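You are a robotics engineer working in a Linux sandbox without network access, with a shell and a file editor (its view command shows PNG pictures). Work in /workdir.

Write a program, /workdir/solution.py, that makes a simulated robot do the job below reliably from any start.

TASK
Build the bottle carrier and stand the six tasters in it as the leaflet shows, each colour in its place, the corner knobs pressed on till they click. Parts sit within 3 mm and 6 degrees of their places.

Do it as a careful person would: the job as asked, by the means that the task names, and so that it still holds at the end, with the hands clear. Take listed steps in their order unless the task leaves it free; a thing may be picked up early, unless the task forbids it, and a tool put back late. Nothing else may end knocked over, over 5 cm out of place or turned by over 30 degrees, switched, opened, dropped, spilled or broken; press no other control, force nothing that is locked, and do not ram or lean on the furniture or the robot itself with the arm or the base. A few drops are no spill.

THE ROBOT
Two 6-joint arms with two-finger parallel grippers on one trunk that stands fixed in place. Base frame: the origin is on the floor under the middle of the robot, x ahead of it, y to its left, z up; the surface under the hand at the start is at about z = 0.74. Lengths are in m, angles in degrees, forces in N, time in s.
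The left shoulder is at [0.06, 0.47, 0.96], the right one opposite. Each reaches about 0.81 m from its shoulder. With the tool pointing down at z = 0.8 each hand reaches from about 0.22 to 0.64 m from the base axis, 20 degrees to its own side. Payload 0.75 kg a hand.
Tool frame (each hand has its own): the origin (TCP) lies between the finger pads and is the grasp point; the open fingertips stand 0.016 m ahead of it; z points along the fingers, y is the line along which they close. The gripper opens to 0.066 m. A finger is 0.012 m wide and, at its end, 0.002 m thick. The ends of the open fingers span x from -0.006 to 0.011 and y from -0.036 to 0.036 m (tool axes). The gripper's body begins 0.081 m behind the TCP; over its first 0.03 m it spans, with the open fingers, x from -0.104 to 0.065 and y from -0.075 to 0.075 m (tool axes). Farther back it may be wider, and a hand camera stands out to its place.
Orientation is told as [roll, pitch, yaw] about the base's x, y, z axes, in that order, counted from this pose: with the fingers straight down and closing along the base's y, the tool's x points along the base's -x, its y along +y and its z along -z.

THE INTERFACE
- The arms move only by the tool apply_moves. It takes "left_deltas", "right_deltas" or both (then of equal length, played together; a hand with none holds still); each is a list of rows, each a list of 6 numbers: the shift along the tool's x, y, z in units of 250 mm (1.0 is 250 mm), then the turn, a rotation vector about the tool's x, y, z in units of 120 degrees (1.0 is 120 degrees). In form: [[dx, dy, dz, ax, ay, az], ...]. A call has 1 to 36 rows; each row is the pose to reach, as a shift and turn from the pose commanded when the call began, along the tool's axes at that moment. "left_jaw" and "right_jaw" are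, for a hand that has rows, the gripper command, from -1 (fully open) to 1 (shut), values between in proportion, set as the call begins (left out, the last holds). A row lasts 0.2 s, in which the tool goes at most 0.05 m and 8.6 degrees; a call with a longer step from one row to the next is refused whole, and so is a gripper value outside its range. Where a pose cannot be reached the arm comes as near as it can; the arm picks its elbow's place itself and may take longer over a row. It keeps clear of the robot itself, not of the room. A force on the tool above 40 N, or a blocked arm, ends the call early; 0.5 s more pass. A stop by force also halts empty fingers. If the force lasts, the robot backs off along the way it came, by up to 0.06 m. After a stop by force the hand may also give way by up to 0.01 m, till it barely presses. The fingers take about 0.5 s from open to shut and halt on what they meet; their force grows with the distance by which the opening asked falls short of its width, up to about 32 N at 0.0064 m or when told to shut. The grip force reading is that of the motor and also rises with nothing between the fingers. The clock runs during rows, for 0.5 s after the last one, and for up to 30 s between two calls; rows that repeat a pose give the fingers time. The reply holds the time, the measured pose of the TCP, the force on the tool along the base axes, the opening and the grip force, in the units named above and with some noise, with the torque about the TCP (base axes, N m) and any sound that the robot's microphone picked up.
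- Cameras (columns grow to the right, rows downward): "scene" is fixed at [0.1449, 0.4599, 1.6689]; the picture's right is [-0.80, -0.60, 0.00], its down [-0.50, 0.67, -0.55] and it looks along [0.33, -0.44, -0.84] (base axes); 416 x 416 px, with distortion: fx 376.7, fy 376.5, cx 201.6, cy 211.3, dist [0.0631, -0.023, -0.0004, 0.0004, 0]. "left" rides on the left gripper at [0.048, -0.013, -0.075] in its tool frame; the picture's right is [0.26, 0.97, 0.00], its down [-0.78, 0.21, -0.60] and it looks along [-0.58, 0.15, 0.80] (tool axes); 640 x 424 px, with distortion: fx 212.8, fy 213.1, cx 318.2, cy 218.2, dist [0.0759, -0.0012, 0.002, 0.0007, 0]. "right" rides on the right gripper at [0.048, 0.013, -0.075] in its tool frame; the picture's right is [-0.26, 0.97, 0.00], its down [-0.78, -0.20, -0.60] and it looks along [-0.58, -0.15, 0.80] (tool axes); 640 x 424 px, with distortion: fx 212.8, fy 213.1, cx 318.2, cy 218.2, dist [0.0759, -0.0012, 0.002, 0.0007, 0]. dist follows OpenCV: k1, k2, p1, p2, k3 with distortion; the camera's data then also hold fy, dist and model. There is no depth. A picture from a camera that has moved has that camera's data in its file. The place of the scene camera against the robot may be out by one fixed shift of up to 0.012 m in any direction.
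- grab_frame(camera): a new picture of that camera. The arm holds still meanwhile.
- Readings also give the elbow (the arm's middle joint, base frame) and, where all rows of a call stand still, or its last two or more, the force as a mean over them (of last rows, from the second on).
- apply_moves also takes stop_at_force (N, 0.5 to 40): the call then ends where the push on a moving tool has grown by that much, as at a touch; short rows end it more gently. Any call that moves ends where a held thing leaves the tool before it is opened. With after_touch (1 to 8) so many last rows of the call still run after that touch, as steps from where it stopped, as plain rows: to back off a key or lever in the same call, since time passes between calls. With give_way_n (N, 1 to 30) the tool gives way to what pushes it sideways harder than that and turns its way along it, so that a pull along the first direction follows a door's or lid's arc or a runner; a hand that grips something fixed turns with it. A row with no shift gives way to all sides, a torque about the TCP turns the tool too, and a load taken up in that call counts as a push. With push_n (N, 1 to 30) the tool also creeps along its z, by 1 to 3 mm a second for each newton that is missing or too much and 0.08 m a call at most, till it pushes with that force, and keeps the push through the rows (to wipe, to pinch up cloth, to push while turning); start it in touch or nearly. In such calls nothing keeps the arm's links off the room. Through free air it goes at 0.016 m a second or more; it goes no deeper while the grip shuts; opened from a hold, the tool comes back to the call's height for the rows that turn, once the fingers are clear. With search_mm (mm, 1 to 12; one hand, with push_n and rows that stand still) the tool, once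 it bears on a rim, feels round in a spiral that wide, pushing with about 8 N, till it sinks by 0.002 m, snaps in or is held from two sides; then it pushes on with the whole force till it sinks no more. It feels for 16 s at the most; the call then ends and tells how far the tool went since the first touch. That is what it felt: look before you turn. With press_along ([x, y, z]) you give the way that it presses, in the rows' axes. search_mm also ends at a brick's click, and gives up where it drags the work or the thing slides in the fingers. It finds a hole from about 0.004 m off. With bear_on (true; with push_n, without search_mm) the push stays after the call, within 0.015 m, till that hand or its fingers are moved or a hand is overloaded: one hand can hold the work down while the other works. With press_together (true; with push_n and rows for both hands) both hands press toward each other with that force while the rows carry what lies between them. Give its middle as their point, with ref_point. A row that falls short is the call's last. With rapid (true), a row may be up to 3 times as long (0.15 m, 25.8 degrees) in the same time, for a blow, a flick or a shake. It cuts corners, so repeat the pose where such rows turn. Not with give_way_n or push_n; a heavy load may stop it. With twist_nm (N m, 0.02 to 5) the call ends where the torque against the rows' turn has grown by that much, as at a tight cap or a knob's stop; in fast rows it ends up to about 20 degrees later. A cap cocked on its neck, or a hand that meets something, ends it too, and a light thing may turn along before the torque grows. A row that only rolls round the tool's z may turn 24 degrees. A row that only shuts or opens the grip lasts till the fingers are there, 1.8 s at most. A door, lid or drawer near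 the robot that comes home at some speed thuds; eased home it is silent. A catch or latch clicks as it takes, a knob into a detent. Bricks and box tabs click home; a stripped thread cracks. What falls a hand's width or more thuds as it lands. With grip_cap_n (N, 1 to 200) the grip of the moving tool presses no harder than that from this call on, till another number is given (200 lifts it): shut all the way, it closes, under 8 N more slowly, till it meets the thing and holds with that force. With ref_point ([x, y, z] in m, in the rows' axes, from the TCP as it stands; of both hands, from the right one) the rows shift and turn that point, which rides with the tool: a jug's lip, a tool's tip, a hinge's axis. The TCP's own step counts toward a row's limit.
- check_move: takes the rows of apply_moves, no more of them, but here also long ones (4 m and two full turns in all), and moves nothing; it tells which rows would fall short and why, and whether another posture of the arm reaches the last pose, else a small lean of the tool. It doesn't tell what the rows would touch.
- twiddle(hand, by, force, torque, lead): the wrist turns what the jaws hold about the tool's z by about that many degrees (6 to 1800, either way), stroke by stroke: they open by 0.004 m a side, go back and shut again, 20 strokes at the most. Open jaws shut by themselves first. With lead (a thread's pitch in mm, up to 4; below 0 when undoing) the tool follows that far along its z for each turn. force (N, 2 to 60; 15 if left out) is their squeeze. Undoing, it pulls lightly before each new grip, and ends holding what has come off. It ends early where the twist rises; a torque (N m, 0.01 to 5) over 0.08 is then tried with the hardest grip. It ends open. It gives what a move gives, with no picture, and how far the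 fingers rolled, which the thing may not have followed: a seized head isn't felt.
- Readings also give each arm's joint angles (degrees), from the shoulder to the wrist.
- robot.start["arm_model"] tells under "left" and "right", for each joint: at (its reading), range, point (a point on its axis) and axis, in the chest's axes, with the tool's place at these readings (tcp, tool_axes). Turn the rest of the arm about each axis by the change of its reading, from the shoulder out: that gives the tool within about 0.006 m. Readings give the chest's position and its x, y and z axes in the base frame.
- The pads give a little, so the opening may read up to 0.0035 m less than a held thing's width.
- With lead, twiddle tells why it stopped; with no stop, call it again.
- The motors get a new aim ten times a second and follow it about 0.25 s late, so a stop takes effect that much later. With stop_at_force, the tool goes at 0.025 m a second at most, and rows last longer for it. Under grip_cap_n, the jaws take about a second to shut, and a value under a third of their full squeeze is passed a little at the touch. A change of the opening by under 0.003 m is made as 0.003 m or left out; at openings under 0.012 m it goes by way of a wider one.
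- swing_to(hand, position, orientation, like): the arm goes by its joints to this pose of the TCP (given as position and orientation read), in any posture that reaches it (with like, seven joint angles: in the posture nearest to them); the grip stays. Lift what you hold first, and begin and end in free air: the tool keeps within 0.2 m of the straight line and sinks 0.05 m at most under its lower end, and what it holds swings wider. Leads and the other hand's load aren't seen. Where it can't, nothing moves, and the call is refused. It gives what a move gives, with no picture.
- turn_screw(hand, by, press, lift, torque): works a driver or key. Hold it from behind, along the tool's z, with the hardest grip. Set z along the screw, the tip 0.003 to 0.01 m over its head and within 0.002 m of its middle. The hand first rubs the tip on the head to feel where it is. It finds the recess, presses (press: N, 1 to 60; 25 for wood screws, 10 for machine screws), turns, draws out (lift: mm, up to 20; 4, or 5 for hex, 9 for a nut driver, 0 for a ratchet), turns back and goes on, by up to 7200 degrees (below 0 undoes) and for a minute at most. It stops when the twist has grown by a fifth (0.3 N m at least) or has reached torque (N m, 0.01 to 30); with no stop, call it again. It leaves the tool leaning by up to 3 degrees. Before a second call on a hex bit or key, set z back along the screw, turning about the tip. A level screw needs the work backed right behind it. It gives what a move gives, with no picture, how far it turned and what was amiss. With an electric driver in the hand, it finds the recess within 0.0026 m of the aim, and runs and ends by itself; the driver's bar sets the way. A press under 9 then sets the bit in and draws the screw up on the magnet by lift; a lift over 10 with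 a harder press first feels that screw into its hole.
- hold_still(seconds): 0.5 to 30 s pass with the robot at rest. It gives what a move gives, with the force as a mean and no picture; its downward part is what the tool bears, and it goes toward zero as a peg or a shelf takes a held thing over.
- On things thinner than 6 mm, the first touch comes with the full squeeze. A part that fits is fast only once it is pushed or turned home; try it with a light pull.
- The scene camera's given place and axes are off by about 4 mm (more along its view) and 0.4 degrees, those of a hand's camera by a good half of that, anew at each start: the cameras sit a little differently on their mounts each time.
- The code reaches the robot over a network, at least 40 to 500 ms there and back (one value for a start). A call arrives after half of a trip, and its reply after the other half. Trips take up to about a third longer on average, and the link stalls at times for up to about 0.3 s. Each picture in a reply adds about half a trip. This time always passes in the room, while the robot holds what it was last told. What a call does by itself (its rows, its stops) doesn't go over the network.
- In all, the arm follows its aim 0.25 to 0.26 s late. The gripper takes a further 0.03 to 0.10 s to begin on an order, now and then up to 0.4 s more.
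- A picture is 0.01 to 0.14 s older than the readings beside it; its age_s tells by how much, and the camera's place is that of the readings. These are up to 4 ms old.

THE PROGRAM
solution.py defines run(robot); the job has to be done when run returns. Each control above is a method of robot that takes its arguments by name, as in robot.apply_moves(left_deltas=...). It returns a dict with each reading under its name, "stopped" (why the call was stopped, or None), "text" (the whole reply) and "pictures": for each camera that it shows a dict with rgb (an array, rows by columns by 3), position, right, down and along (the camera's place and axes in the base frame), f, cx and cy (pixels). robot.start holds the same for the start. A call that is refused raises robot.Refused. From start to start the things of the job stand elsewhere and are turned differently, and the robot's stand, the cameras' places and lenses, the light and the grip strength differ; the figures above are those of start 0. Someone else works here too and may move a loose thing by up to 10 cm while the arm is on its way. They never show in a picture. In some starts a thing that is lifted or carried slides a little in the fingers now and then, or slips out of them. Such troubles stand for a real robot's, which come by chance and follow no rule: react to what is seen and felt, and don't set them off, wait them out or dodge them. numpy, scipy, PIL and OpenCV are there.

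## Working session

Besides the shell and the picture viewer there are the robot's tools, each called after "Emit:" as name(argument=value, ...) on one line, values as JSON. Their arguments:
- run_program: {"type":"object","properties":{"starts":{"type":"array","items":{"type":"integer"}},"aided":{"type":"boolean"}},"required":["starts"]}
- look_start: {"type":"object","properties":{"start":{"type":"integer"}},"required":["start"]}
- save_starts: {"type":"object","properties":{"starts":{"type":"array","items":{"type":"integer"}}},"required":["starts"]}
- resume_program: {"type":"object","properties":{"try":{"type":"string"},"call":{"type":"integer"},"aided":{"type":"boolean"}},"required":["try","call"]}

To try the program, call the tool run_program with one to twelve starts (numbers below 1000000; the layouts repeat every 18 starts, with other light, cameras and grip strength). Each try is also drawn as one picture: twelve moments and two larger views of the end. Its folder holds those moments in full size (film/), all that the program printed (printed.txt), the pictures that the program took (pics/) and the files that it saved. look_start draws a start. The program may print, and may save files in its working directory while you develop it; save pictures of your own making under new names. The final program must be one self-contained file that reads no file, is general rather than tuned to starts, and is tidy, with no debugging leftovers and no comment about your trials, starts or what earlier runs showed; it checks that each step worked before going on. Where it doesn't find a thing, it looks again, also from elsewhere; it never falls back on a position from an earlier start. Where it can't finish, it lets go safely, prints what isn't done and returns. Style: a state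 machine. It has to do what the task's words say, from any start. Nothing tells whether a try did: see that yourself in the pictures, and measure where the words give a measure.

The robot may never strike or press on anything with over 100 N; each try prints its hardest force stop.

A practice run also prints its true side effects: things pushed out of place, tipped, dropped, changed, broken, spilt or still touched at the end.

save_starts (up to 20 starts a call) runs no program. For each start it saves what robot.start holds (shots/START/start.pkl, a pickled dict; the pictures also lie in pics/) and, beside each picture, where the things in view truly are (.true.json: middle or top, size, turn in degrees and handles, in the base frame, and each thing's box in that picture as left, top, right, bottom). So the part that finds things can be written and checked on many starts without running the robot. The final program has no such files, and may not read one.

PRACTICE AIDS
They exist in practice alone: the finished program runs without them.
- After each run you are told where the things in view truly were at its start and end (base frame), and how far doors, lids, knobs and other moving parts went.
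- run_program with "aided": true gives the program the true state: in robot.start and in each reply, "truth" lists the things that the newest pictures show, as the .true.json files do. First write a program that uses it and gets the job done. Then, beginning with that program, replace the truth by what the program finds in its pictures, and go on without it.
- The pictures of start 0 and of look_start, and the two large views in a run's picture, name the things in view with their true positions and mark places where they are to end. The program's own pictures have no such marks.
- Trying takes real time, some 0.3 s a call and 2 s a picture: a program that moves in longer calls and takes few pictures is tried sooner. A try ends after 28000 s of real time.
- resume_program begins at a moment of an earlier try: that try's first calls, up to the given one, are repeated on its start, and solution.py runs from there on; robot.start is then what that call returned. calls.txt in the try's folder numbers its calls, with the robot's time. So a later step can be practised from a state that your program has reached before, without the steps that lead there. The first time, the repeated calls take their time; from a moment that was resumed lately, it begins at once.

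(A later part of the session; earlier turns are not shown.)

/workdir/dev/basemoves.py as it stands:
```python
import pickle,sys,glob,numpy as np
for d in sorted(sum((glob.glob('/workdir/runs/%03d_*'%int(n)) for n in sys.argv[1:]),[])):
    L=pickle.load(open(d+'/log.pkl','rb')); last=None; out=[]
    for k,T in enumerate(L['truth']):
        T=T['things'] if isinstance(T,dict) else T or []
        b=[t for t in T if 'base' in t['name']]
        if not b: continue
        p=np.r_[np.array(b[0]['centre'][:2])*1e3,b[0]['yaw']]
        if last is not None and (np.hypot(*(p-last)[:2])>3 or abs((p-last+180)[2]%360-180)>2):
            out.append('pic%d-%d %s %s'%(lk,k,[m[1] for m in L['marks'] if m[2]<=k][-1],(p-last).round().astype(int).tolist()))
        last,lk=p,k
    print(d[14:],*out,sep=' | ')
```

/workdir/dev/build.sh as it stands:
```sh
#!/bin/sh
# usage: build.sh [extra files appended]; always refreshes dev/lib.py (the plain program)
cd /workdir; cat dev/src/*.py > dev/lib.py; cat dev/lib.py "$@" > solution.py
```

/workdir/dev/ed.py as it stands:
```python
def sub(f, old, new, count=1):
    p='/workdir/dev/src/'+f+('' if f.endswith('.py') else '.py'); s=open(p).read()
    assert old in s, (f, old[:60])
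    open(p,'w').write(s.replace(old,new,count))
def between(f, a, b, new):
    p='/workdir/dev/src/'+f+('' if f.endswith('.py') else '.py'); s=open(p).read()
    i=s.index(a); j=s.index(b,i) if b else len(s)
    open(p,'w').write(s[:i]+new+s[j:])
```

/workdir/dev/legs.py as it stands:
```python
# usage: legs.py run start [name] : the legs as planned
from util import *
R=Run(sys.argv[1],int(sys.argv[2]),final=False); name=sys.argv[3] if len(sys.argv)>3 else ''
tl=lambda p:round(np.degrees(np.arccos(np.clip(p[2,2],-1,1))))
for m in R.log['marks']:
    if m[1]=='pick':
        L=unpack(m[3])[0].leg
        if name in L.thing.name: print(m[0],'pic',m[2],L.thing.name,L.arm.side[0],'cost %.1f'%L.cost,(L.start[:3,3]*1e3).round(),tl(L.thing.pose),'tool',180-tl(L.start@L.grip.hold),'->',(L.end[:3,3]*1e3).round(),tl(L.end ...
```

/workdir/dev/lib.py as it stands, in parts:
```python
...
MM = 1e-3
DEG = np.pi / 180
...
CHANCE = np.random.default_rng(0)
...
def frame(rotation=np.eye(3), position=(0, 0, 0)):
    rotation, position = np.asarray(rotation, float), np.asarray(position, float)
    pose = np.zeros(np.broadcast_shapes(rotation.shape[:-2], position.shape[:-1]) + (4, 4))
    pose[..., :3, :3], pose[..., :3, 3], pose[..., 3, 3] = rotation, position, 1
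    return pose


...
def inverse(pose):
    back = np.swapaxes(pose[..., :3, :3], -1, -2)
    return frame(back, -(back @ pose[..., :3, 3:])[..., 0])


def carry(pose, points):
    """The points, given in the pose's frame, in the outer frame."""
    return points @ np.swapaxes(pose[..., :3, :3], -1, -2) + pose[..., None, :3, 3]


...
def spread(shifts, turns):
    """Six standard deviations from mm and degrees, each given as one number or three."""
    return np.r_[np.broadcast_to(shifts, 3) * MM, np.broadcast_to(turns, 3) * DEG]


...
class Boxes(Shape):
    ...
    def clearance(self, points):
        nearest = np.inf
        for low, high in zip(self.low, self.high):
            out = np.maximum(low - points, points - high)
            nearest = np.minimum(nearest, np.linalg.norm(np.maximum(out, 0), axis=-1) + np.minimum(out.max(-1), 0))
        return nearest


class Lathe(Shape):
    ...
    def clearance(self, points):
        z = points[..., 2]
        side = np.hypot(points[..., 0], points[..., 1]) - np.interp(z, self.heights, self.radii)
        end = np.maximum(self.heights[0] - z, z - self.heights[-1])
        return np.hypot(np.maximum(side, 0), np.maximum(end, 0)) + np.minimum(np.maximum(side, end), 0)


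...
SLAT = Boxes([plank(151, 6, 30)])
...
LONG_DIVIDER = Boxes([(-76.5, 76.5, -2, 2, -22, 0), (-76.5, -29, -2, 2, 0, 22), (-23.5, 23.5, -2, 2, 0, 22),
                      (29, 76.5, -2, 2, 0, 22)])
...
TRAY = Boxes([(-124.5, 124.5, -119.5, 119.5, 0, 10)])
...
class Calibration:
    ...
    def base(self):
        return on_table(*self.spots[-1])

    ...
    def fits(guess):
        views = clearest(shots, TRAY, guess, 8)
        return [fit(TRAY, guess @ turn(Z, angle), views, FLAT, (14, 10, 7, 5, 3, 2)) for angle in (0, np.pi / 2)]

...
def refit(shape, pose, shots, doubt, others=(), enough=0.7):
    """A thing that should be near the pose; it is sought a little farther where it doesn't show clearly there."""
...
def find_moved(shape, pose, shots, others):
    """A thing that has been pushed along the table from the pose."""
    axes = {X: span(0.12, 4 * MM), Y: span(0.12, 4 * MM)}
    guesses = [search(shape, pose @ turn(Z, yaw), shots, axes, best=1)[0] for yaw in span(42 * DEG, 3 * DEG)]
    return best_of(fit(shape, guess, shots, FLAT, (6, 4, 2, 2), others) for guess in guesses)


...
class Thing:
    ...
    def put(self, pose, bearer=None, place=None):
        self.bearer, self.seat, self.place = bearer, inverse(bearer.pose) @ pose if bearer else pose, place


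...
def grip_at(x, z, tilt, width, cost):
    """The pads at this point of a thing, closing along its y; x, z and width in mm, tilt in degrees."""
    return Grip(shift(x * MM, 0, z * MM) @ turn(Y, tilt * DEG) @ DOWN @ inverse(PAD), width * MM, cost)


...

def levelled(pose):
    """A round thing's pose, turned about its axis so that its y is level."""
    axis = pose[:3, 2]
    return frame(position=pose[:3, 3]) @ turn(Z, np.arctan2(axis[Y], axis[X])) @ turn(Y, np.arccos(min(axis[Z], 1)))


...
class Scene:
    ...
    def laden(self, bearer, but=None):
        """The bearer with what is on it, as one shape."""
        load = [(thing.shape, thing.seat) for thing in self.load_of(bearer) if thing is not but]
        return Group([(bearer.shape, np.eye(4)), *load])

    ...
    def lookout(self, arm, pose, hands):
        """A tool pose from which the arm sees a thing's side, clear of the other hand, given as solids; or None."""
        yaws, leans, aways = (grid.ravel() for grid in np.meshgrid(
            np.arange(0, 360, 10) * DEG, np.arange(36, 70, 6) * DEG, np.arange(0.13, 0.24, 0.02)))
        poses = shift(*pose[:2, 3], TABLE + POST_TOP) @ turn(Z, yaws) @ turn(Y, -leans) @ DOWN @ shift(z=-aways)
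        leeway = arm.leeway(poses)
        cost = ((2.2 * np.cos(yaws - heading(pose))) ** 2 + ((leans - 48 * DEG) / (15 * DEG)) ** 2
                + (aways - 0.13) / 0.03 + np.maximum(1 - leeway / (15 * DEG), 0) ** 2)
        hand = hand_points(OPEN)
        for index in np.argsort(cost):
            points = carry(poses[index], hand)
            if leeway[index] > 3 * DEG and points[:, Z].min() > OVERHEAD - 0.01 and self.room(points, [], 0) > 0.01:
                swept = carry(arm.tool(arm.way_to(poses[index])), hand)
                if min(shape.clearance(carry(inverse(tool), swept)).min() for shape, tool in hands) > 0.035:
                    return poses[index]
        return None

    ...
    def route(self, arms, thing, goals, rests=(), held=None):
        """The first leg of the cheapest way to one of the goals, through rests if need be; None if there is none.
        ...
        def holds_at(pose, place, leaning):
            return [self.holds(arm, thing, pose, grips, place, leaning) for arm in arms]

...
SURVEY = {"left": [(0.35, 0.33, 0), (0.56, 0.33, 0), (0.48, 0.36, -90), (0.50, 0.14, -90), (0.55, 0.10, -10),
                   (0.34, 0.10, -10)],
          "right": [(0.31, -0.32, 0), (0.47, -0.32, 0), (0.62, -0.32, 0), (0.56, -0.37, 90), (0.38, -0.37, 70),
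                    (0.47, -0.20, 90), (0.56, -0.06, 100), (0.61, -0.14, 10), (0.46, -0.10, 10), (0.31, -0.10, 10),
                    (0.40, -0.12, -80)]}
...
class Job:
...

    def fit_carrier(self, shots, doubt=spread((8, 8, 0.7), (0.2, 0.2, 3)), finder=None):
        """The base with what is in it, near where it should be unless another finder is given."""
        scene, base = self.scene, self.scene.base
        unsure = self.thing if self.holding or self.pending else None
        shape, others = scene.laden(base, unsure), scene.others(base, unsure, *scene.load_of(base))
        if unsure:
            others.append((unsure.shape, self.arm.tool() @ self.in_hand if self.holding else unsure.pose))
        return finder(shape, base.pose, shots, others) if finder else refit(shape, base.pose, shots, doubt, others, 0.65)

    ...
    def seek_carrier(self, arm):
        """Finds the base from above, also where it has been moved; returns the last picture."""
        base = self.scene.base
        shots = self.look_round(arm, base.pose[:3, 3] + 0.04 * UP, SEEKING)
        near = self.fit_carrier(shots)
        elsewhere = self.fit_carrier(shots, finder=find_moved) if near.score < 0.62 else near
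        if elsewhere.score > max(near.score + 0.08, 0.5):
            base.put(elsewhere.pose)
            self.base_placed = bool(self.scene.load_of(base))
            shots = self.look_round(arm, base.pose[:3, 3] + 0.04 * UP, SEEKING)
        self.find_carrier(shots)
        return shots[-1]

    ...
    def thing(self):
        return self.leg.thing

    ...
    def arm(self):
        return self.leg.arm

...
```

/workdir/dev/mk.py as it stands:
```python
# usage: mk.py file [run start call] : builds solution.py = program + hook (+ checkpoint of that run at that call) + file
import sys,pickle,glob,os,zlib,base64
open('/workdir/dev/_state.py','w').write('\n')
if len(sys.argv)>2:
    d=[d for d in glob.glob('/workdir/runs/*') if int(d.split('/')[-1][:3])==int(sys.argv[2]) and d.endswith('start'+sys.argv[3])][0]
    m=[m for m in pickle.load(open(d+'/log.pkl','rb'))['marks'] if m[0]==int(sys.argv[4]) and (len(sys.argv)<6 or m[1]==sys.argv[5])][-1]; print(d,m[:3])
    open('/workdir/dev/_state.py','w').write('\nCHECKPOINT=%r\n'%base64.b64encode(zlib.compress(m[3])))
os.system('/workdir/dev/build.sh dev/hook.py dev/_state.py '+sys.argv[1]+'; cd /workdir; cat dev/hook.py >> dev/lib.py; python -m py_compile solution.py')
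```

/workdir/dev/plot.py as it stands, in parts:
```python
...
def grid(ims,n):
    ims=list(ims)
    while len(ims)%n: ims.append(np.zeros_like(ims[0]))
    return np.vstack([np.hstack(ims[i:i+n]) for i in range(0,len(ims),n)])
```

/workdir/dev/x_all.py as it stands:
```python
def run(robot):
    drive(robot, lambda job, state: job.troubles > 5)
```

```bash
cd /workdir/dev; cat src/30_vision.py; cat src/*.py | awk 'length>120' | wc -l; cat src/*.py | awk '{print length}' | sort -n | tail -1; python -m pyflakes --version 2>&1 | head -1
```

```text
# ---------------------------------------------------------------- pictures and shape fitting

Fit = namedtuple("Fit", "pose score count information")
BINS = 12
# Hues, and the saturation from which each of them counts as the colour of a bottle.
VIVID = (5, 12, 16, 20, 33, 36, 41, 47, 55, 70, 160, 170), (0.22, 0.45, 0.55, 1, 1, 0.55, 0.42, 0.33, 0.26, 0.2, 0.16, 1)


def table_grid(step, heights, left=0.66):
    """Points at these heights over the part of the table that the arms can work on, indexed by x, y and height."""
    axes = np.arange(0.16, 0.80, step), np.arange(-0.56, left, step), TABLE + np.atleast_1d(heights)
    return np.stack(np.meshgrid(*axes, indexing="ij"), -1)


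class Shot:
    """A picture of a hand camera, with the arm's joints and opening at that moment."""

    def __init__(self, arm, picture, joints):
        self.arm, self.joints, self.opening = arm, joints, arm.opening
        self.rgb = cv2.convertScaleAbs(np.ascontiguousarray(picture["rgb"]), alpha=arm.gain)
        self.size = np.array(self.rgb.shape[1::-1])
        self.focal = np.array([picture["f"], picture.get("fy", picture["f"])])
        self.centre = np.array([picture["cx"], picture["cy"]]) - 0.45
        self.lens = np.array(picture.get("dist", np.zeros(5)), float)
        self.correction, self.screens = np.eye(4), []

    @property
    def pose(self):
        return self.correction @ self.arm.camera(self.joints)

    @property
    def tool(self):
        return self.arm.tool(self.joints)

    @cached_property
    def light(self):
        return (self.rgb.astype(np.float32) / 255) ** 2.2

    @cached_property
    def free(self):
        """Where the fingers don't cover the picture."""
        covered = np.zeros(self.rgb.shape[:2], np.uint8)
        for corners, side in product(FINGER, (-1, 1)):
            corners = (corners + [0, self.opening / 2, 0]) * [1, side, 1]
            points = np.linspace(corners[:, None], corners[None], 5).reshape(-1, 3)
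            points = carry(inverse(self.arm.mount), points)
            hull = cv2.convexHull(self.project(points[points[:, 2] > 5 * MM]).astype(np.float32))
            cv2.fillConvexPoly(covered, np.round(hull).astype(np.int32), 1)
        return cv2.dilate(covered, np.ones((11, 11), np.uint8)) == 0

    @cached_property
    def colours(self):
        """Masks of the colours that matter, judged against the table's grey."""
        rgb = cv2.GaussianBlur(self.rgb.astype(np.float32), (0, 0), 0.7) + 1
        seen, shown = self.sample(rgb, table_grid(0.01, 0))
        grey = seen[shown & (seen.min(-1) > 0.8 * seen.max(-1)) & (seen.max(-1) > 100)]
        white = np.median(grey, axis=0) if len(grey) > 40 else np.full(3, 190)
        hue, saturation, value = cv2.split(cv2.cvtColor(rgb / white.astype(np.float32), cv2.COLOR_RGB2HSV))
        hue = np.where(hue > 330, hue - 360, hue)
        vivid = (value > 0.3) & (saturation > np.interp(hue, *VIVID))
        return {"vivid": vivid, "red": vivid & (hue < 20), "yellow": vivid & (hue > 33) & (hue < 47),
                "green": vivid & (hue > 85),
                "base": (hue > 18) & (hue < 35) & (saturation > 0.24) & (saturation < 0.7) & (value > 0.62),
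                "wood": (hue > 30) & (hue < 65) & (saturation > 0.1) & (value > 0.6) & ~vivid,
                "dark": np.clip((0.85 - value) / 0.35, 0, 1) * (saturation * value < 0.3) * ~vivid,
                "table": (saturation < np.interp(value, (0.8, 1.05), (0.13, 0.06))) & (value > 0.55)}

    def only(self, colour):
        """The same picture with nothing left in it but the mask of one colour."""
        plain = copy(self)
        plain.light = cv2.GaussianBlur(self.colours[colour].astype(np.float32), (0, 0), 1.5)[..., None].repeat(3, 2)
        return plain

    def project(self, points):
        """Pixels of points given in the camera's frame."""
        depth = np.maximum(points[..., 2], MM)
        x, y = np.clip(points[..., 0] / depth, -6, 6), np.clip(points[..., 1] / depth, -6, 6)
        k1, k2, p1, p2, k3 = self.lens
        r = np.minimum(x * x + y * y, 6)
        scale = 1 + r * (k1 + r * (k2 + r * k3))
        return np.stack([x * scale + 2 * p1 * x * y + p2 * (r + 2 * x * x),
                         y * scale + 2 * p2 * x * y + p1 * (r + 2 * y * y)], -1) * self.focal + self.centre

    def shows(self, pixels, border=4):
        inside = ((pixels > border) & (pixels < self.size - 1 - border)).all(-1)
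        return inside & self.at(self.free, pixels)

    def at(self, image, pixels):
        index = np.clip(np.rint(pixels).astype(int), 0, self.size - 1)
        return image[index[..., 1], index[..., 0]]

    def sample(self, image, points):
        """The image's values at points of the room, and whether the picture shows those points."""
        pixels = self.project(carry(inverse(self.pose), points))
        return self.at(image, pixels), self.shows(pixels)

    def contour(self, shape, pose, others=()):
        """The shape's visible edge points, with their pixels and normals in the picture."""
        local = inverse(self.pose) @ pose
        eye = inverse(local)[:3, 3]
        points, tangents = shape.outline(eye)
        pixels = self.project(carry(local, points))
        step = self.project(carry(local, points + 0.1 * MM * tangents)) - pixels
        keep = np.flatnonzero(self.shows(pixels) & (np.linalg.norm(step, axis=1) > 0.02))
        keep = keep[~shape.hides(points[keep], eye)]
        keep = keep[~hidden(carry(pose, points[keep]), self.pose[:3, 3], [*others, *self.screens])]
        return points[keep], pixels[keep], unit(step[keep])[:, ::-1] * [-1, 1]

    def edges_near(self, pixels, normals, reach):
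        """How far along its normal the likeliest edge lies from each pixel, and how clear it is (0 to 1)."""
        steps = np.arange(-reach - 1, reach + 1.01, 0.5)
        profile = 0
        for aside in (-1.5, 0, 1.5):
            grid = (pixels + aside * normals[:, ::-1] * [-1, 1])[:, None] + steps[:, None] * normals[:, None]
            profile = profile + cv2.remap(self.light, grid.astype(np.float32), None, cv2.INTER_CUBIC,
                                          borderMode=cv2.BORDER_REPLICATE) / 3
        slope = np.linalg.norm(profile[:, 2:] - profile[:, :-2], axis=2)
        slope *= 9 / (profile.mean((1, 2))[:, None] + 0.02) ** 0.55
        before, middle, after = slope[:, :-2], slope[:, 1:-1], slope[:, 2:]
        steps = steps[2:-2]
        merit = np.minimum(middle, 1.5) * np.exp(-0.5 * (steps / (0.6 * reach)) ** 2)
        merit *= (middle >= before) & (middle > after)
        best = np.arange(len(pixels)), merit.argmax(1)
        fine = 0.25 * (before - after)[best] / np.minimum((before - 2 * middle + after)[best], -1e-6)
        return steps[best[1]] + np.clip(fine, -0.5, 0.5), np.minimum(middle[best], 1) * (merit[best] > 0)

    @cached_property
    def edge_maps(self):
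        """For each direction of the normal, how much nearer each pixel is to such an edge than its surroundings."""
        image = self.rgb.astype(np.float32)
        dx, dy = cv2.Sobel(image, -1, 1, 0) / 4, cv2.Sobel(image, -1, 0, 1) / 4
        xx, xy, yy = (dx * dx).sum(2), (dx * dy).sum(2), (dy * dy).sum(2)
        size, angle = np.sqrt(xx + yy), 0.5 * np.arctan2(2 * xy, xx - yy)
        strength = size / (size + 20) * self.free
        maps = [cv2.GaussianBlur((strength * np.cos(angle - k * np.pi / BINS) ** 12).astype(np.float32), (0, 0), 1.2)
                for k in range(BINS)]
        return np.array([image - 0.6 * cv2.blur(image, (21, 21)) for image in maps], np.float16)


def share(shots, colour, points, unless=None):
    """For each point, in what share of the pictures that show it it has the colour; few pictures count for less."""
    total, count = 0, 0.5
    for shot in shots:
        pixels = shot.project(carry(inverse(shot.pose), points))
        shown = shot.shows(pixels) & ~shot.at(shot.colours[unless], pixels) if unless else shot.shows(pixels)
        total, count = total + shot.at(shot.colours[colour], pixels) * shown, count + shown
    return total / count


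def fit(shape, pose, shots, doubt, reaches=(4, 3, 2, 2), others=(), expected=None):
    """Moves the shape till its edges lie on those in the pictures.

    doubt tells how far, in its own axes, the shape may be from the expected pose.
    """
    expected = pose if expected is None else expected
    probes = motion(np.vstack([np.zeros(6), 1e-5 * np.eye(6)]))
    cameras = [inverse(shot.pose) for shot in shots]
    for reach in reaches:
        views = []
        for shot, camera in zip(shots, cameras):
            points, pixels, normals = shot.contour(shape, pose, others)
            if len(points):
                offsets, clarity = shot.edges_near(pixels, normals, reach)
                views.append((shot, camera, points, normals, pixels + offsets[:, None] * normals, clarity))
        if not views:
            return Fit(pose, 0.0, 0, np.zeros((6, 6)))
        clarity = np.concatenate([view[-1] for view in views])
        play = np.concatenate([shape.play(points) * shot.focal[0] / carry(camera @ pose, points)[:, Z]
                               for shot, camera, points, *_ in views])
        scatter = np.hypot(0.22 * reach, play)
        for _ in range(3):
            misses = np.hstack([((shot.project(carry(camera @ pose @ probes, points)) - goals) * normals).sum(-1)
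                                for shot, camera, points, normals, goals, _ in views])
            slopes = (misses[1:] - misses[0]) / 1e-5
            weighted = slopes * clarity * 0.44 ** 2 / (scatter ** 2 + misses[0] ** 2)
            information = weighted @ slopes.T
            pull = weighted @ misses[0] + gap(expected, pose) / doubt ** 2
            pose = pose @ motion(-np.linalg.solve(information + np.diag(doubt ** -2), pull))
    return Fit(pose, (clarity * (np.abs(misses[0]) < np.hypot(0.9, play))).mean(), len(clarity), information)


def search(shape, pose, shots, axes, others=(), best=3):
    """The likeliest poses on a grid about this one; axes maps each axis of a motion to its trial values."""
    grid = np.zeros([len(values) for values in axes.values()] + [6])
    for axis, values in zip(axes, np.meshgrid(*axes.values(), indexing="ij")):
        grid[..., axis] = values
    poses = pose @ motion(grid.reshape(-1, 6))
    merit = np.zeros(len(poses))
    for shot in shots:
        points, _, normals = shot.contour(shape, pose, others)
        every = max(1, len(points) // 200)
        points, normals = points[::every], normals[::every]
        bins = np.rint(np.arctan2(normals[:, 1], normals[:, 0]) / np.pi * BINS).astype(int) % BINS
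        pixels = shot.project(carry(inverse(shot.pose) @ poses, points))
        index = np.clip(np.rint(pixels).astype(int), 0, shot.size - 1)
        merit += every * (shot.edge_maps[bins, index[..., 1], index[..., 0]] * shot.shows(pixels)).sum(1, float)
    peaks = np.flatnonzero(merit >= ndimage.maximum_filter(merit.reshape(grid.shape[:-1]), 3).ravel())
    return poses[peaks[np.argsort(-merit[peaks])[:best]]]


def span(limit, step):
    count = round(limit / step)
    return np.arange(-count, count + 1) * step


def merit_of(found):
    return found.score * found.count / (found.count + 30)


def best_of(fits):
    return max(fits, key=merit_of)


def clearest(shots, shape, pose, count):
    """The pictures that show the most of the shape."""
    def seen(shot):
        return shot.sample(shot.free, carry(pose, shape.skin))[1].mean() ** 2 / distance(shot.pose, pose)
    return sorted(shots, key=seen)[-count:]

12
130
python3.13: No module named pyflakes
```

```bash
cd /workdir/dev; awk 'length>120 {print FILENAME":"FNR": "$0}' src/*.py; cat > unused.py <<'E'
import ast,re,glob,collections
s=''.join(open(f).read() for f in sorted(glob.glob('/workdir/dev/src/*.py'))); t=ast.parse(s)
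use=collections.Counter()
for n in ast.walk(t):
    if isinstance(n,ast.Name) and isinstance(n.ctx,ast.Load): use[n.id]+=1
    if isinstance(n,ast.Attribute) and isinstance(n.ctx,ast.Load): use[n.attr]+=1
for n in ast.walk(t):
    if isinstance(n,(ast.FunctionDef,ast.ClassDef)) and not use[n.name] and n.name not in('__init__','run'): print('def',n.name)
    if isinstance(n,ast.Attribute) and isinstance(n.ctx,ast.Store) and not use[n.attr]: print('attr',n.attr)
    if isinstance(n,ast.alias) and not use[n.asname or n.name]: print('import',n.name)
    if isinstance(n,ast.FunctionDef):
        loads={m.id for m in ast.walk(n) if isinstance(m,ast.Name) and isinstance(m.ctx,ast.Load)}
        for v in {m.id for m in ast.walk(n) if isinstance(m,ast.Name) and isinstance(m.ctx,ast.Store)}|{a.arg for a in n.args.args}:
            if v not in loads and v not in('_','self'): print('local',n.name,v)
for n in t.body:
    if isinstance(n,ast.Assign):
        for m in ast.walk(n):
            if isinstance(m,ast.Name) and isinstance(m.ctx,ast.Store) and not use[m.id]: print('global',m.id)
E
python unused.py
```

```text
src/30_vision.py:7: VIVID = (5, 12, 16, 20, 33, 36, 41, 47, 55, 70, 160, 170), (0.22, 0.45, 0.55, 1, 1, 0.55, 0.42, 0.33, 0.26, 0.2, 0.16, 1)
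src/40_arm.py:84:         leans, aways = (grid.ravel() for grid in np.meshgrid(np.linspace(lean, 60 * DEG, 25), away + np.arange(12) / 100))
src/40_arm.py:280:         """Has a point of the tool, which bears on something at these joints, push with a force given in the base frame."""
src/60_finding.py:48:         pose, jolt = fits[min(CHANCE.geometric(0.5), len(fits)) - 1].pose, CHANCE.normal(size=7) * CHANCE.uniform(0.3, 1.5)
src/60_finding.py:180:     return all(shape is TRAY or shape.clearance(carry(inverse(pose), point[None]))[0] > 3 * MM for shape, pose in others)
src/70_planning.py:66:     # Long boards are held off their middle, so that the camera sees one end, clear of any slot and above the rack's blocks.
src/70_planning.py:69:                     (tilt / 12) ** 2 + (more / 20) ** 2) for more in (0, 10, 18) for tilt in (0, -6, 6, -12, 12, -20, 20)]
src/70_planning.py:266:         taking = [holds_at(thing.pose, None, thing.bearer is self.rack)] + [holds_at(*stop, False) for stop in stops[1:]]
src/80_job.py:112:         return finder(shape, base.pose, shots, others) if finder else refit(shape, base.pose, shots, doubt, others, 0.65)
src/80_job.py:146:             scene.rack.put(refit(scene.laden(scene.rack), scene.rack.pose, shots, spread((8, 8, 1), (0.3, 0.3, 2))).pose)
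src/80_job.py:266:         leg = (thing.shape in BOARDS and scene.route(arms, thing, goals, (), grip) or scene.route(arms, thing, goals, rests, grip)
src/80_job.py:318:             spots = SURVEY[arm.side] + CHANCE.uniform(-1, 1, (len(SURVEY[arm.side]), 3)) * (0.03, 0.03, 30) * bool(self.surveys)
local outline eye
local outline eye
local hides eye
```

```bash
cd /workdir/dev; cp -r src /tmp/src_046; cat > e_tmp.py <<'E'
from ed import *
sub('30_vision','''VIVID = (5, 12, 16, 20, 33, 36, 41, 47, 55, 70, 160, 170), (0.22, 0.45, 0.55, 1, 1, 0.55, 0.42, 0.33, 0.26, 0.2, 0.16, 1)''',
'''VIVID = ((5, 12, 16, 20, 33, 36, 41, 47, 55, 70, 160, 170),
         (0.22, 0.45, 0.55, 1, 1, 0.55, 0.42, 0.33, 0.26, 0.2, 0.16, 1))''')
sub('40_arm','''        leans, aways = (grid.ravel() for grid in np.meshgrid(np.linspace(lean, 60 * DEG, 25), away + np.arange(12) / 100))''',
'''        leans, aways = map(np.ravel, np.meshgrid(np.linspace(lean, 60 * DEG, 25), away + np.arange(12) / 100))''')
sub('40_arm','''Has a point of the tool, which bears on something at these joints, push with a force given in the base frame.''',
'''Has a point of the tool, which bears on something at these joints, push with a force along the base axes.''')
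sub('60_finding','''        pose, jolt = fits[min(CHANCE.geometric(0.5), len(fits)) - 1].pose, CHANCE.normal(size=7) * CHANCE.uniform(0.3, 1.5)
''','''        pose = fits[min(CHANCE.geometric(0.5), len(fits)) - 1].pose
        jolt = CHANCE.normal(size=7) * CHANCE.uniform(0.3, 1.5)
''')
sub('60_finding','''    return all(shape is TRAY or shape.clearance(carry(inverse(pose), point[None]))[0] > 3 * MM for shape, pose in others)''',
'''    return all(shape.clearance(carry(inverse(pose), point[None]))[0] > 3 * MM
               for shape, pose in others if shape is not TRAY)''')
between('70_planning','    # Long boards are held off','\n\ndef levelled','''    # Long boards are held off their middle, so that the camera sees one end, and clear of any slot.
    nearest = {SLAT: 22, LONG_DIVIDER: 37}.get(shape, 1)
    return [grip_at(-nearest - more, shape.half[Z] / MM - 13.5, tilt, 2 * shape.half[Y] / MM,
                    (tilt / 12) ** 2 + (more / 20) ** 2)
            for more in (0, 10, 18) for tilt in (0, -6, 6, -12, 12, -20, 20)]
''')
sub('70_planning','''        taking = [holds_at(thing.pose, None, thing.bearer is self.rack)] + [holds_at(*stop, False) for stop in stops[1:]]
''','''        taking = [holds_at(thing.pose, None, thing.bearer is self.rack)]
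        taking += [holds_at(*stop, False) for stop in stops[1:]]
''')
sub('70_planning','''        yaws, leans, aways = (grid.ravel() for grid in np.meshgrid(
''','''        yaws, leans, aways = map(np.ravel, np.meshgrid(
''')
sub('80_job','''        return finder(shape, base.pose, shots, others) if finder else refit(shape, base.pose, shots, doubt, others, 0.65)
''','''        if moved:
            return find_moved(shape, base.pose, shots, others)
        return refit(shape, base.pose, shots, doubt, others, 0.65)
''')
sub('80_job','(0.2, 0.2, 3)), finder=None):','(0.2, 0.2, 3)), moved=False):')
sub('80_job','near where it should be unless another finder is given.','near where it should be unless it has been moved.')
sub('80_job','finder=find_moved','moved=True')
sub('80_job','''            scene.rack.put(refit(scene.laden(scene.rack), scene.rack.pose, shots, spread((8, 8, 1), (0.3, 0.3, 2))).pose)
''','''            rack = refit(scene.laden(scene.rack), scene.rack.pose, shots, spread((8, 8, 1), (0.3, 0.3, 2)))
            scene.rack.put(rack.pose)
''')
sub('80_job','''scene.route(arms, thing, goals, (), grip) or scene.route(arms, thing, goals, rests, grip)
''','''scene.route(arms, thing, goals, (), grip)
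               or scene.route(arms, thing, goals, rests, grip)
''')
sub('80_job','''            spots = SURVEY[arm.side] + CHANCE.uniform(-1, 1, (len(SURVEY[arm.side]), 3)) * (0.03, 0.03, 30) * bool(self.surveys)
''','''            spots = np.array(SURVEY[arm.side])
            spots += CHANCE.uniform(-1, 1, spots.shape) * (0.03, 0.03, 30) * bool(self.surveys)
''')
E
python e_tmp.py; awk 'length>120 {print FILENAME":"FNR": "$0}' src/*.py; diff <(cat /tmp/src_046/70*) src/70* | head -30; cd ..; python dev/mk.py dev/x_all.py
```

```text
66,69c66,70
<     # Long boards are held off their middle, so that the camera sees one end, clear of any slot and above the rack's blocks.
<     nearest, depth = {SLAT: (22, 13.5), LONG_DIVIDER: (37, 13.5)}.get(shape, (1, 13.5))
<     return [grip_at(-nearest - more, shape.half[Z] / MM - depth, tilt, 2 * shape.half[Y] / MM,
<                     (tilt / 12) ** 2 + (more / 20) ** 2) for more in (0, 10, 18) for tilt in (0, -6, 6, -12, 12, -20, 20)]
---
>     # Long boards are held off their middle, so that the camera sees one end, and clear of any slot.
>     nearest = {SLAT: 22, LONG_DIVIDER: 37}.get(shape, 1)
>     return [grip_at(-nearest - more, shape.half[Z] / MM - 13.5, tilt, 2 * shape.half[Y] / MM,
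>                     (tilt / 12) ** 2 + (more / 20) ** 2)
>             for more in (0, 10, 18) for tilt in (0, -6, 6, -12, 12, -20, 20)]
193c194
<         yaws, leans, aways = (grid.ravel() for grid in np.meshgrid(
---
>         yaws, leans, aways = map(np.ravel, np.meshgrid(
266c267,268
<         taking = [holds_at(thing.pose, None, thing.bearer is self.rack)] + [holds_at(*stop, False) for stop in stops[1:]]
---
>         taking = [holds_at(thing.pose, None, thing.bearer is self.rack)]
>         taking += [holds_at(*stop, False) for stop in stops[1:]]
```

Emit:
run_program(starts=[88,76,80,85,87], aided=true)

```text
start 88: the program ran to its end; ended at 2065 s after 940 calls; force stops 0; side effects: none; picture: runs/047_start88/film.png
truly, at the start (base frame, m): carrier base middle [0.523, 0.001, 0.782], turned 68.0 degrees; side slat middle [0.31, 0.325, 0.765], turned -88.0 degrees; side slat middle [0.346, 0.326, 0.765], turned -88.0 degrees; side slat middle [0.382, 0.327, 0.765], turned -88.0 degrees; side slat middle [0.418, 0.328, 0.765], turned -88.0 degrees; long divider middle [0.454, 0.329, 0.772], turned -88.0 degrees; short divider middle [0.49, 0.33, 0.772], turned -88.0 degrees; short divider middle [0.526, 0.331, 0.772], turned -88.0 degrees; end board middle [0.562, 0.332, 0.78], turned -88.0 degrees; end board middle [0.598, 0.333, 0.78], turned -88.0 degrees; berry taster bottle middle [0.444, -0.198, 0.798], turned 92.0 degrees; ginger taster bottle middle [0.364, -0.384, 0.798], turned 154.0 degrees; lime taster bottle middle [0.522, -0.38, 0.798], turned -102.0 degrees; lime taster bottle middle [0.624, -0.277, 0.788], turned 60.0 degrees; ginger taster bottle middle [0.529, -0.172, 0.798], turned 161.0 degrees; berry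 taster bottle middle [0.463, -0.265, 0.798], turned 0.0 degrees
truly, at the end (base frame, m): carrier base middle [0.356, 0.041, 0.782], turned 68.0 degrees; side slat middle [0.306, 0.061, 0.769], turned -112.0 degrees; side slat middle [0.407, 0.021, 0.799], turned -112.0 degrees; side slat middle [0.306, 0.061, 0.799], turned -112.0 degrees; long divider middle [0.357, 0.041, 0.776], turned -112.0 degrees; end board middle [0.386, 0.116, 0.784], turned -22.0 degrees; end board middle [0.327, -0.034, 0.784], turned -22.0 degrees; berry taster bottle middle [0.313, 0.003, 0.802], turned 92.0 degrees; ginger taster bottle middle [0.331, 0.051, 0.802], turned 169.0 degrees; lime taster bottle middle [0.362, -0.017, 0.802], turned -102.0 degrees; lime taster bottle middle [0.35, 0.099, 0.802], turned 90.0 degrees; ginger taster bottle middle [0.382, 0.032, 0.802], turned -154.0 degrees; berry taster bottle middle [0.401, 0.081, 0.802], turned 30.0 degrees; corner knob middle [0.378, -0.058, 0.823], turned -23.0 degrees; corner knob middle [0.44, 0.098, 0.823], turned 130.0 degrees; corner knob middle [0.273, -0.016, 0.823], turned -47.0 degrees
pick: the knob isn't where it was

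start 76: the program ran to its end; ended at 2649 s after 1052 calls; force stops 0; side effects: none; picture: runs/047_start76/film.png
truly, at the start (base frame, m): carrier base middle [0.425, 0.033, 0.782], turned 38.0 degrees; side slat middle [0.3, 0.315, 0.765], turned -90.0 degrees; side slat middle [0.336, 0.315, 0.765], turned -90.0 degrees; side slat middle [0.372, 0.315, 0.765], turned -90.0 degrees; side slat middle [0.408, 0.315, 0.765], turned -90.0 degrees; long divider middle [0.444, 0.315, 0.772], turned -90.0 degrees; short divider middle [0.48, 0.315, 0.772], turned -90.0 degrees; short divider middle [0.516, 0.315, 0.772], turned -90.0 degrees; end board middle [0.552, 0.315, 0.78], turned -90.0 degrees; end board middle [0.588, 0.315, 0.78], turned -90.0 degrees; berry taster bottle middle [0.659, -0.166, 0.762], turned -98.0 degrees; ginger taster bottle middle [0.419, -0.36, 0.798], turned -27.0 degrees; lime taster bottle middle [0.615, -0.394, 0.788], turned -79.0 degrees; lime taster bottle middle [0.382, -0.24, 0.798], turned -11.0 degrees; ginger taster bottle middle [0.512, -0.147, 0.798], turned -138.0 degrees; berry taster bottle middle [0.615, -0.256, 0.788], turned -109.0 degrees
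truly, at the end (base frame, m): carrier base middle [0.359, 0.047, 0.782], turned 69.0 degrees; side slat middle [0.308, 0.066, 0.769], turned -111.0 degrees; side slat middle [0.409, 0.028, 0.799], turned -111.0 degrees; side slat middle [0.308, 0.066, 0.799], turned -111.0 degrees; long divider middle [0.358, 0.047, 0.776], turned -111.0 degrees; short divider middle [0.368, 0.071, 0.776], turned -20.0 degrees; end board middle [0.388, 0.122, 0.784], turned -21.0 degrees; end board middle [0.33, -0.029, 0.784], turned -21.0 degrees; berry taster bottle middle [0.317, 0.007, 0.802], turned 16.0 degrees; ginger taster bottle middle [0.334, 0.055, 0.802], turned 33.0 degrees; lime taster bottle middle [0.353, 0.106, 0.802], turned -34.0 degrees; lime taster bottle middle [0.366, -0.012, 0.802], turned -11.0 degrees; ginger taster bottle middle [0.384, 0.037, 0.802], turned 71.0 degrees; berry taster bottle middle [0.402, 0.086, 0.802], turned -50.0 degrees; corner knob middle [0.336, 0.145, 0.823], turned -134.0 degrees; corner knob middle [0.442, 0.104, 0.823], turned 127.0 degrees

start 80: the program ran to its end; ended at 2737 s after 1130 calls; force stops 0; side effects: none; picture: runs/047_start80/film.png
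truly, at the start (base frame, m): carrier base middle [0.405, 0.047, 0.782], turned 11.0 degrees; side slat middle [0.314, 0.311, 0.765], turned -95.0 degrees; side slat middle [0.349, 0.307, 0.765], turned -95.0 degrees; side slat middle [0.385, 0.304, 0.765], turned -95.0 degrees; side slat middle [0.421, 0.3, 0.765], turned -95.0 degrees; long divider middle [0.457, 0.297, 0.772], turned -95.0 degrees; short divider middle [0.493, 0.293, 0.772], turned -95.0 degrees; short divider middle [0.529, 0.29, 0.772], turned -95.0 degrees; end board middle [0.564, 0.287, 0.78], turned -95.0 degrees; end board middle [0.6, 0.283, 0.78], turned -95.0 degrees; berry taster bottle middle [0.485, -0.314, 0.798], turned -52.0 degrees; ginger taster bottle middle [0.694, -0.327, 0.762], turned -94.0 degrees; lime taster bottle middle [0.424, -0.054, 0.765], turned -8.0 degrees; lime taster bottle middle [0.586, -0.249, 0.798], turned 156.0 degrees; ginger taster bottle middle [0.337, -0.302, 0.788], turned -154.0 degrees; berry taster bottle middle [0.454, -0.193, 0.798], turned -122.0 degrees
truly, at the end (base frame, m): carrier base middle [0.369, 0.044, 0.782], turned 3.0 degrees; side slat middle [0.366, 0.098, 0.769], turned 3.0 degrees; side slat middle [0.373, -0.01, 0.769], turned 3.0 degrees; side slat middle [0.366, 0.098, 0.799], turned 3.0 degrees; side slat middle [0.372, -0.01, 0.799], turned 3.0 degrees; long divider middle [0.37, 0.045, 0.776], turned 3.0 degrees; short divider middle [0.396, 0.046, 0.776], turned 94.0 degrees; short divider middle [0.344, 0.043, 0.776], turned 93.0 degrees; end board middle [0.288, 0.04, 0.784], turned 93.0 degrees; end board middle [0.449, 0.049, 0.784], turned 93.0 degrees; berry taster bottle middle [0.424, 0.022, 0.802],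 turned -37.0 degrees; ginger taster bottle middle [0.371, 0.018, 0.802], turned 56.0 degrees; lime taster bottle middle [0.319, 0.016, 0.802], turned -50.0 degrees; lime taster bottle middle [0.421, 0.074, 0.802], turned -159.0 degrees; ginger taster bottle middle [0.368, 0.071, 0.802], turned 70.0 degrees; berry taster bottle middle [0.315, 0.068, 0.802], turned 148.0 degrees
choose: there is no way to bring a knob to its place

start 85: the program ran to its end; ended at 2248 s after 926 calls; force stops 0; side effects: none; picture: runs/047_start85/film.png
truly, at the start (base frame, m): carrier base middle [0.409, 0.088, 0.782], turned 20.0 degrees; side slat middle [0.317, 0.32, 0.765], turned -85.0 degrees; side slat middle [0.353, 0.323, 0.765], turned -85.0 degrees; side slat middle [0.389, 0.326, 0.765], turned -85.0 degrees; side slat middle [0.425, 0.33, 0.765], turned -85.0 degrees; long divider middle [0.46, 0.333, 0.772], turned -85.0 degrees; short divider middle [0.496, 0.336, 0.772], turned -85.0 degrees; short divider middle [0.532, 0.339, 0.772], turned -85.0 degrees; end board middle [0.568, 0.343, 0.78], turned -85.0 degrees; end board middle [0.604, 0.346, 0.78], turned -85.0 degrees; berry taster bottle middle [0.641, -0.066, 0.78], turned 74.0 degrees; ginger taster bottle middle [0.661, -0.236, 0.762], turned -86.0 degrees; lime taster bottle middle [0.474, -0.156, 0.798], turned 28.0 degrees; lime taster bottle middle [0.517, -0.057, 0.798], turned -14.0 degrees; ginger taster bottle middle [0.283, -0.194, 0.788], turned -79.0 degrees; berry taster bottle middle [0.302, -0.26, 0.788], turned 172.0 degrees
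truly, at the end (base frame, m): carrier base middle [0.356, 0.048, 0.782], turned 6.0 degrees; side slat middle [0.351, 0.101, 0.769], turned 6.0 degrees; side slat middle [0.362, -0.006, 0.769], turned 6.0 degrees; side slat middle [0.351, 0.102, 0.799], turned 6.0 degrees; side slat middle [0.363, -0.006, 0.799], turned 6.0 degrees; long divider middle [0.357, 0.048, 0.776], turned 6.0 degrees; short divider middle [0.383, 0.051, 0.776], turned 96.0 degrees; short divider middle [0.33, 0.045, 0.776], turned 95.0 degrees; end board middle [0.276, 0.039, 0.784], turned -84.0 degrees; end board middle [0.437, 0.056, 0.784], turned 96.0 degrees; berry taster bottle middle [0.412, 0.027, 0.802], turned 141.0 degrees; ginger taster bottle middle [0.359, 0.022, 0.802], turned 17.0 degrees; lime taster bottle middle [0.308, 0.017, 0.802], turned 28.0 degrees; lime taster bottle middle [0.407, 0.079, 0.802], turned 76.0 degrees; ginger taster bottle middle [0.353, 0.074, 0.802], turned -19.0 degrees; berry taster bottle middle [0.302, 0.069, 0.802], turned 82.0 degrees

start 87: the program ran to its end; ended at 2207 s after 948 calls; force stops 0; side effects: none; picture: runs/047_start87/film.png
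truly, at the start (base frame, m): carrier base middle [0.503, 0.011, 0.782], turned 66.0 degrees; side slat middle [0.31, 0.246, 0.765], turned -80.0 degrees; side slat middle [0.345, 0.252, 0.765], turned -80.0 degrees; side slat middle [0.381, 0.258, 0.765], turned -80.0 degrees; side slat middle [0.416, 0.264, 0.765], turned -80.0 degrees; long divider middle [0.452, 0.27, 0.772], turned -80.0 degrees; short divider middle [0.487, 0.276, 0.772], turned -80.0 degrees; short divider middle [0.523, 0.282, 0.772], turned -80.0 degrees; end board middle [0.558, 0.288, 0.78], turned -80.0 degrees; end board middle [0.594, 0.294, 0.78], turned -80.0 degrees; berry taster bottle middle [0.342, -0.28, 0.798], turned -50.0 degrees; ginger taster bottle middle [0.619, -0.43, 0.788], turned 101.0 degrees; lime taster bottle middle [0.543, -0.315, 0.798], turned 0.0 degrees; lime taster bottle middle [0.437, -0.248, 0.798], turned -55.0 degrees; ginger taster bottle middle [0.355, -0.12, 0.762], turned 2.0 degrees; berry taster bottle middle [0.47, -0.351, 0.798], turned 21.0 degrees
truly, at the end (base frame, m): carrier base middle [0.361, 0.053, 0.782], turned -7.0 degrees; side slat middle [0.368, 0.107, 0.769], turned -7.0 degrees; side slat middle [0.354, -0.001, 0.769], turned -7.0 degrees; side slat middle [0.367, 0.107, 0.799], turned -7.0 degrees; side slat middle [0.354, -0.001, 0.799], turned -7.0 degrees; long divider middle [0.361, 0.054, 0.776], turned -7.0 degrees; short divider middle [0.387, 0.05, 0.776], turned 78.0 degrees; short divider middle [0.335, 0.057, 0.776], turned 83.0 degrees; end board middle [0.281, 0.063, 0.784], turned 83.0 degrees; end board middle [0.441, 0.043, 0.784], turned 83.0 degrees; berry taster bottle middle [0.409, 0.021, 0.802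], turned -80.0 degrees; ginger taster bottle middle [0.363, 0.079, 0.802], turned -64.0 degrees; lime taster bottle middle [0.417, 0.075, 0.802], turned 45.0 degrees; lime taster bottle middle [0.305, 0.034, 0.802], turned -55.0 degrees; ginger taster bottle middle [0.357, 0.028, 0.802], turned -140.0 degrees; berry taster bottle middle [0.312, 0.087, 0.802], turned 51.0 degrees
```

```bash
cd /workdir/dev; python judge.py 47; python basemoves.py 47; for d in ../runs/047*; do echo $d snaps $(grep -c "SOUND.*snap" $d/said.txt) thuds $(grep -c "SOUND.*thud" $d/said.txt); done; python legs.py 47 80 knob; grep -B4 -A4 TROUBLE ../runs/047_start80/said.txt | cut -c1-170; grep -B1 "seated" ../runs/047_start87/said.txt | grep -A1 "short div" | cut -c1-150
```

```text
047_start76 15 []
047_start80 15 []
047_start85 15 []
047_start87 15 [('short di', [-0.1, 0.2, 0.2], -5.0, 0)]
047_start88 15 []
side slat 20 mean [0.5 0.3 0.2 0.7 0.  0. ] max [1.3 1.  0.2 1.4 0.  0. ]
long divider 5 mean [0.6 0.8 0.2 1.1 0.  0.4] max [1.1 1.  0.2 1.4 0.  2. ]
short divider 10 mean [0.5 0.5 0.2 0.9 1.1 0.2] max [1.2 1.2 0.2 1.3 5.  1. ]
end board 10 mean [0.3 0.4 0.2 0.6 0.  0. ] max [0.7 1.2 0.2 1.3 0.  0. ]
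bottle 30 mean [0.8 0.7 0.2 1.2 0.  0. ] max [1.5 2.4 0.2 2.5 0.  0. ]
047_start76 | pic31-32 place_base [-62, 7, 30]
047_start80 | pic37-38 place_base [-33, -2, -7]
047_start85 | pic31-32 place_base [-50, -42, -14]
047_start87 | pic31-32 place_base [-138, 39, -74]
047_start88 | pic31-32 place_base [-161, 39, -1]
../runs/047_start76 snaps 4 thuds 0
../runs/047_start80 snaps 4 thuds 0
../runs/047_start85 snaps 4 thuds 0
../runs/047_start87 snaps 4 thuds 0
../runs/047_start88 snaps 4 thuds 0
532 pic 186 knob r cost 2.5 [ 302. -166.  748.] 1 tool 0 -> [286. -15. 822.] 0 tool 0 PLACE
579 pic 194 knob r cost 3.9 [ 355. -111.  755.] 39 tool 15 -> [279.  97. 823.] 0 tool 24 PLACE
617 pic 202 knob r cost 9.8 [ 612. -126.  754.] 35 tool 22 -> [ 295. -230.  748.] 0 tool 56 
640 pic 208 knob r cost 2.7 [ 296. -229.  748.] 2 tool 8 -> [454.  -6. 822.] 0 tool 8 PLACE
645 pic 210 knob r cost 15.2 [ 614. -180.  754.] 33 tool 34 -> [ 310. -110.  754.] 30 tool 34 
669 pic 216 knob r cost 2.7 [ 312. -110.  748.] 1 tool 8 -> [454.  -6. 822.] 0 tool 8 PLACE
713 pic 224 knob r cost 16.2 [ 296. -230.  748.] 178 tool 40 -> [ 310. -110.  754.] 90 tool 50 
808 pic 257 knob r cost 5.6 [ 295. -229.  749.] 3 tool 32 -> [446. 106. 822.] 0 tool 32 PLACE
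  find_again pic233 0.60 483 [ 0.2  0.  -0.  -0.   0.2  0. ]
[747 set_down green bottle r pic234]
  find_again pic237 0.70 841 [-0.9  0.2 -1.4  0.2  1.3  0. ]
[759 choose green bottle r pic238]
TROUBLE choose there is no way to bring a knob to its place
[759 recover green bottle r pic238]
[767 survey green bottle r pic238]
[803 take_stock green bottle r pic255]
[808 choose green bottle r pic257]
[422 check short divider l pic156]
  seated 0.88 [-0.4 -1.3  0.3 -0.7  0.2  0.3]
--
[465 check short divider l pic170]
  seated 0.76 [-0.4 -1.5 -0.1 -0.6  0.   0.3]
```

```bash
cd /workdir/dev; cat > divyaw.py <<'E'
import sys,glob,pickle,numpy as np
from judge import judge
for n in sys.argv[1:]:
  for d in sorted(glob.glob(f'/workdir/runs/{int(n):03d}_*')):
    L=pickle.load(open(d+'/log.pkl','rb')); last={}; out=[]
    k0=[m[2] for m in L['marks'] if m[1]=='press']
    if not k0: continue
    for k,T in list(enumerate(L['truth']))[k0[0]:]:
        T=T['things'] if isinstance(T,dict) else T or []
        if not any('base' in t['name'] for t in T): continue
        b=[t for t in T if 'base' in t['name']][0]
        for t in T:
            if t['name']=='short divider':
                a=np.radians(b['yaw']); side=int(np.sign((t['centre'][0]-b['centre'][0])*np.cos(a)+(t['centre'][1]-b['centre'][1])*np.sin(a)))
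                y=(t['yaw']-b['yaw'])%180-90
                if abs(y-last.get(side,0))>=2: out.append('pic%d %s %+d:%d'%(k,[m[1] for m in L['marks'] if m[2]<=k][-1],side,y)); last[side]=y
    if out: print(d[14:],*out,sep=' | ')
E
python divyaw.py 42 43 44 45 46 47; grep -A200 "pick red bottle" ../runs/047_start87/said.txt | grep -E "^\[.*(insert|centre|check)|pic[0-9]+ n|seated" | cut -c1-150
```

```text
044_start44 | pic278 centre +1:2
044_start51 | pic212 centre +1:-2
044_start53 | pic309 inspect -1:3
045_start50 | pic307 inspect +1:2
045_start59 | pic255 centre -1:2 | pic264 centre -1:0
045_start60 | pic240 centre -1:-2 | pic284 centre +1:-2 | pic299 inspect +1:0
045_start65 | pic230 reroute -1:2 | pic245 check +1:-4 | pic287 centre -1:0
046_start84 | pic296 centre +1:-2
046_start90 | pic231 inspect -1:2
047_start76 | pic270 centre +1:2
047_start87 | pic258 inspect +1:-5
047_start88 | pic288 centre +1:2
  pic213 n685 [-1.   0.2 78.7 -0.4  0.5 -0. ] W0.84 B0.78 [-0.6 -0.2  0.1] H0.73  F -0.1 T dz-1 t1
[685 insert red bottle r pic215]
  pic215 n692 [-0.6  0.2 40.7  0.2 -0.1  0.1] W0.84 B0.75 [ 0.3  0.2 -0. ] H0.64  F -0.7 T dz-2 t0
[692 centre red bottle r pic217]
  pic217 n697 [-1.5  0.7  2.   0.1  0.2  0. ]  B0.75 [-0.  -0.3 -0.1] H0.45  F -2.7 T dz-1 t0
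[701 check red bottle r pic218]
  seated 0.54 [ 0.9  0.7 -0.1  0.  -0.   0. ]
  pic222 n721 [ 3.4 -1.4 80.9 -0.1 -0.7  0.2] W0.80 B0.76 [ 0.4  1.1 -0.2] H0.79  F -2.0 T dz0 t0
[721 insert yellow bottle r pic224]
  pic224 n728 [-0.8 -0.7 36.8 -0.2  0.1 -0.1] W0.80 B0.75 [ 0.2 -0.2  0.1] H0.82  F -0.2 T dz-1 t1
[728 centre yellow bottle r pic226]
  pic226 n733 [ 0.7  0.9  2.4  0.3 -0.1  0.2]  B0.67 [-0.2 -0.7 -0. ] H0.80  F -2.7 T dz-1 t1
[736 check yellow bottle r pic227]
  seated 0.60 [ 0.  -0.9 -0.3  0.   0.   0. ]
  pic231 n758 [-0.8 -0.4 77.5 -0.  -0.   0.1] W0.80 B0.84 [ 0.1 -0.3 -0.1] H0.73  F -4.6 T dz2 t0
[758 insert green bottle r pic233]
  pic233 n764 [-1.2  0.3 36.4  0.4  0.4 -0.4] W0.86 B0.79 [-0.2  0.1  0.1] H0.57  F -4.4 T dz2 t0
[764 centre green bottle r pic235]
  pic235 n769 [ 0.1 -0.5  2.5 -0.1  0.2  0. ]  B0.73 [-0.3 -0.5 -0. ] H0.38  F -3.4 T dz-0 t1
[770 check green bottle r pic236]
  seated 0.57 [ 1.7  0.8 -0.1 -0.  -0.  -0. ]
  pic240 n791 [-2.  -1.1 78.4 -0.5  1.1  0.1] W0.78 B0.72 [-0.5  0.3 -0.2] H0.71  F -0.1 T dz-0 t2
[791 insert green bottle r pic242]
  pic242 n797 [-0.5  1.2 37.6  0.2  0.3  0.3] W0.80 B0.74 [-0.  -0.2 -0.1] H0.68  F -1.3 T dz0 t1
[797 centre green bottle r pic244]
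  pic244 n802 [-0.2  0.3  1.9 -0.1  0.1 -0.1]  B0.72 [ 0.1 -0.2  0. ] H0.49  F -3.3 T dz-1 t1
[803 check green bottle r pic245]
  seated 0.64 [-0.5 -0.5 -0.1  0.  -0.  -0. ]
  pic249 n823 [ 3.6 -0.5 78.3  0.2 -0.8  0.1] W0.75 B0.72 [ 0.1 -0.  -0.1] H0.84  F -5.5 T dz1 t1
[823 insert red bottle r pic251]
  pic251 n830 [ 0.7 -0.6 35.7  0.2 -0.4  0.1] W0.80 B0.62 [-0.2 -0.7 -0. ] H0.71  F -4.1 T dz-0 t1
[830 centre red bottle r pic253]
  pic253 n835 [-2.6  0.4  3.6  0.3  0.5  0.2]  B0.64 [ 0. -0. -0.] H0.62  F -2.0 T dz0 t0
[839 check red bottle r pic254]
  seated 0.57 [ 2.  -0.2  0.2 -0.   0.  -0. ]
  pic258 n863 [ 2.2  3.9 85.7  1.  -0.4  0.3] W0.78 B0.88 [ 0.3 -0.1 -0.4] H0.79  F -5.2 T dz-1 t1
[863 insert red bottle l pic260]
  pic260 n870 [-2.2  0.6 39.8 -0.   0.1 -0.1] W0.78 B0.87 [-0.2  0.  -0. ] H0.79  F -4.2 T dz-2 t1
[870 centre red bottle l pic262]
  pic262 n875 [ 0.5 -0.6  5.9  0.   0.   0.2]  B0.83 [ 0.5  0.  -0. ] H0.70  F -2.3 T dz-2 t0
[878 check red bottle l pic263]
  seated 0.66 [ 0.3  0.5  0.2  0.  -0.   0. ]
  pic273 n922 [-0.  -0.6 84.1 -0.5 -0.8  0.5] W0.78 B0.72 [-0.5 -0.3 -0. ] H0.74  F 0.9 T dz-1 t1
[922 insert yellow bottle r pic275]
  pic275 n929 [-1.6  2.1 36.3  0.2  0.6  0.2] W0.81 B0.68 [-0.5 -0.5  0.1] H0.65  F -2.8 T dz-0 t1
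[929 centre yellow bottle r pic277]
  pic277 n934 [-0.3 -1.8  2.7 -0.2 -0.1 -0.2]  B0.66 [ 0.  -0.1  0.2] H0.61  F -2.9 T dz-1 t0
[940 check yellow bottle r pic278]
  seated 0.57 [-1.  -0.2  0.1 -0.  -0.  -0. ]
```

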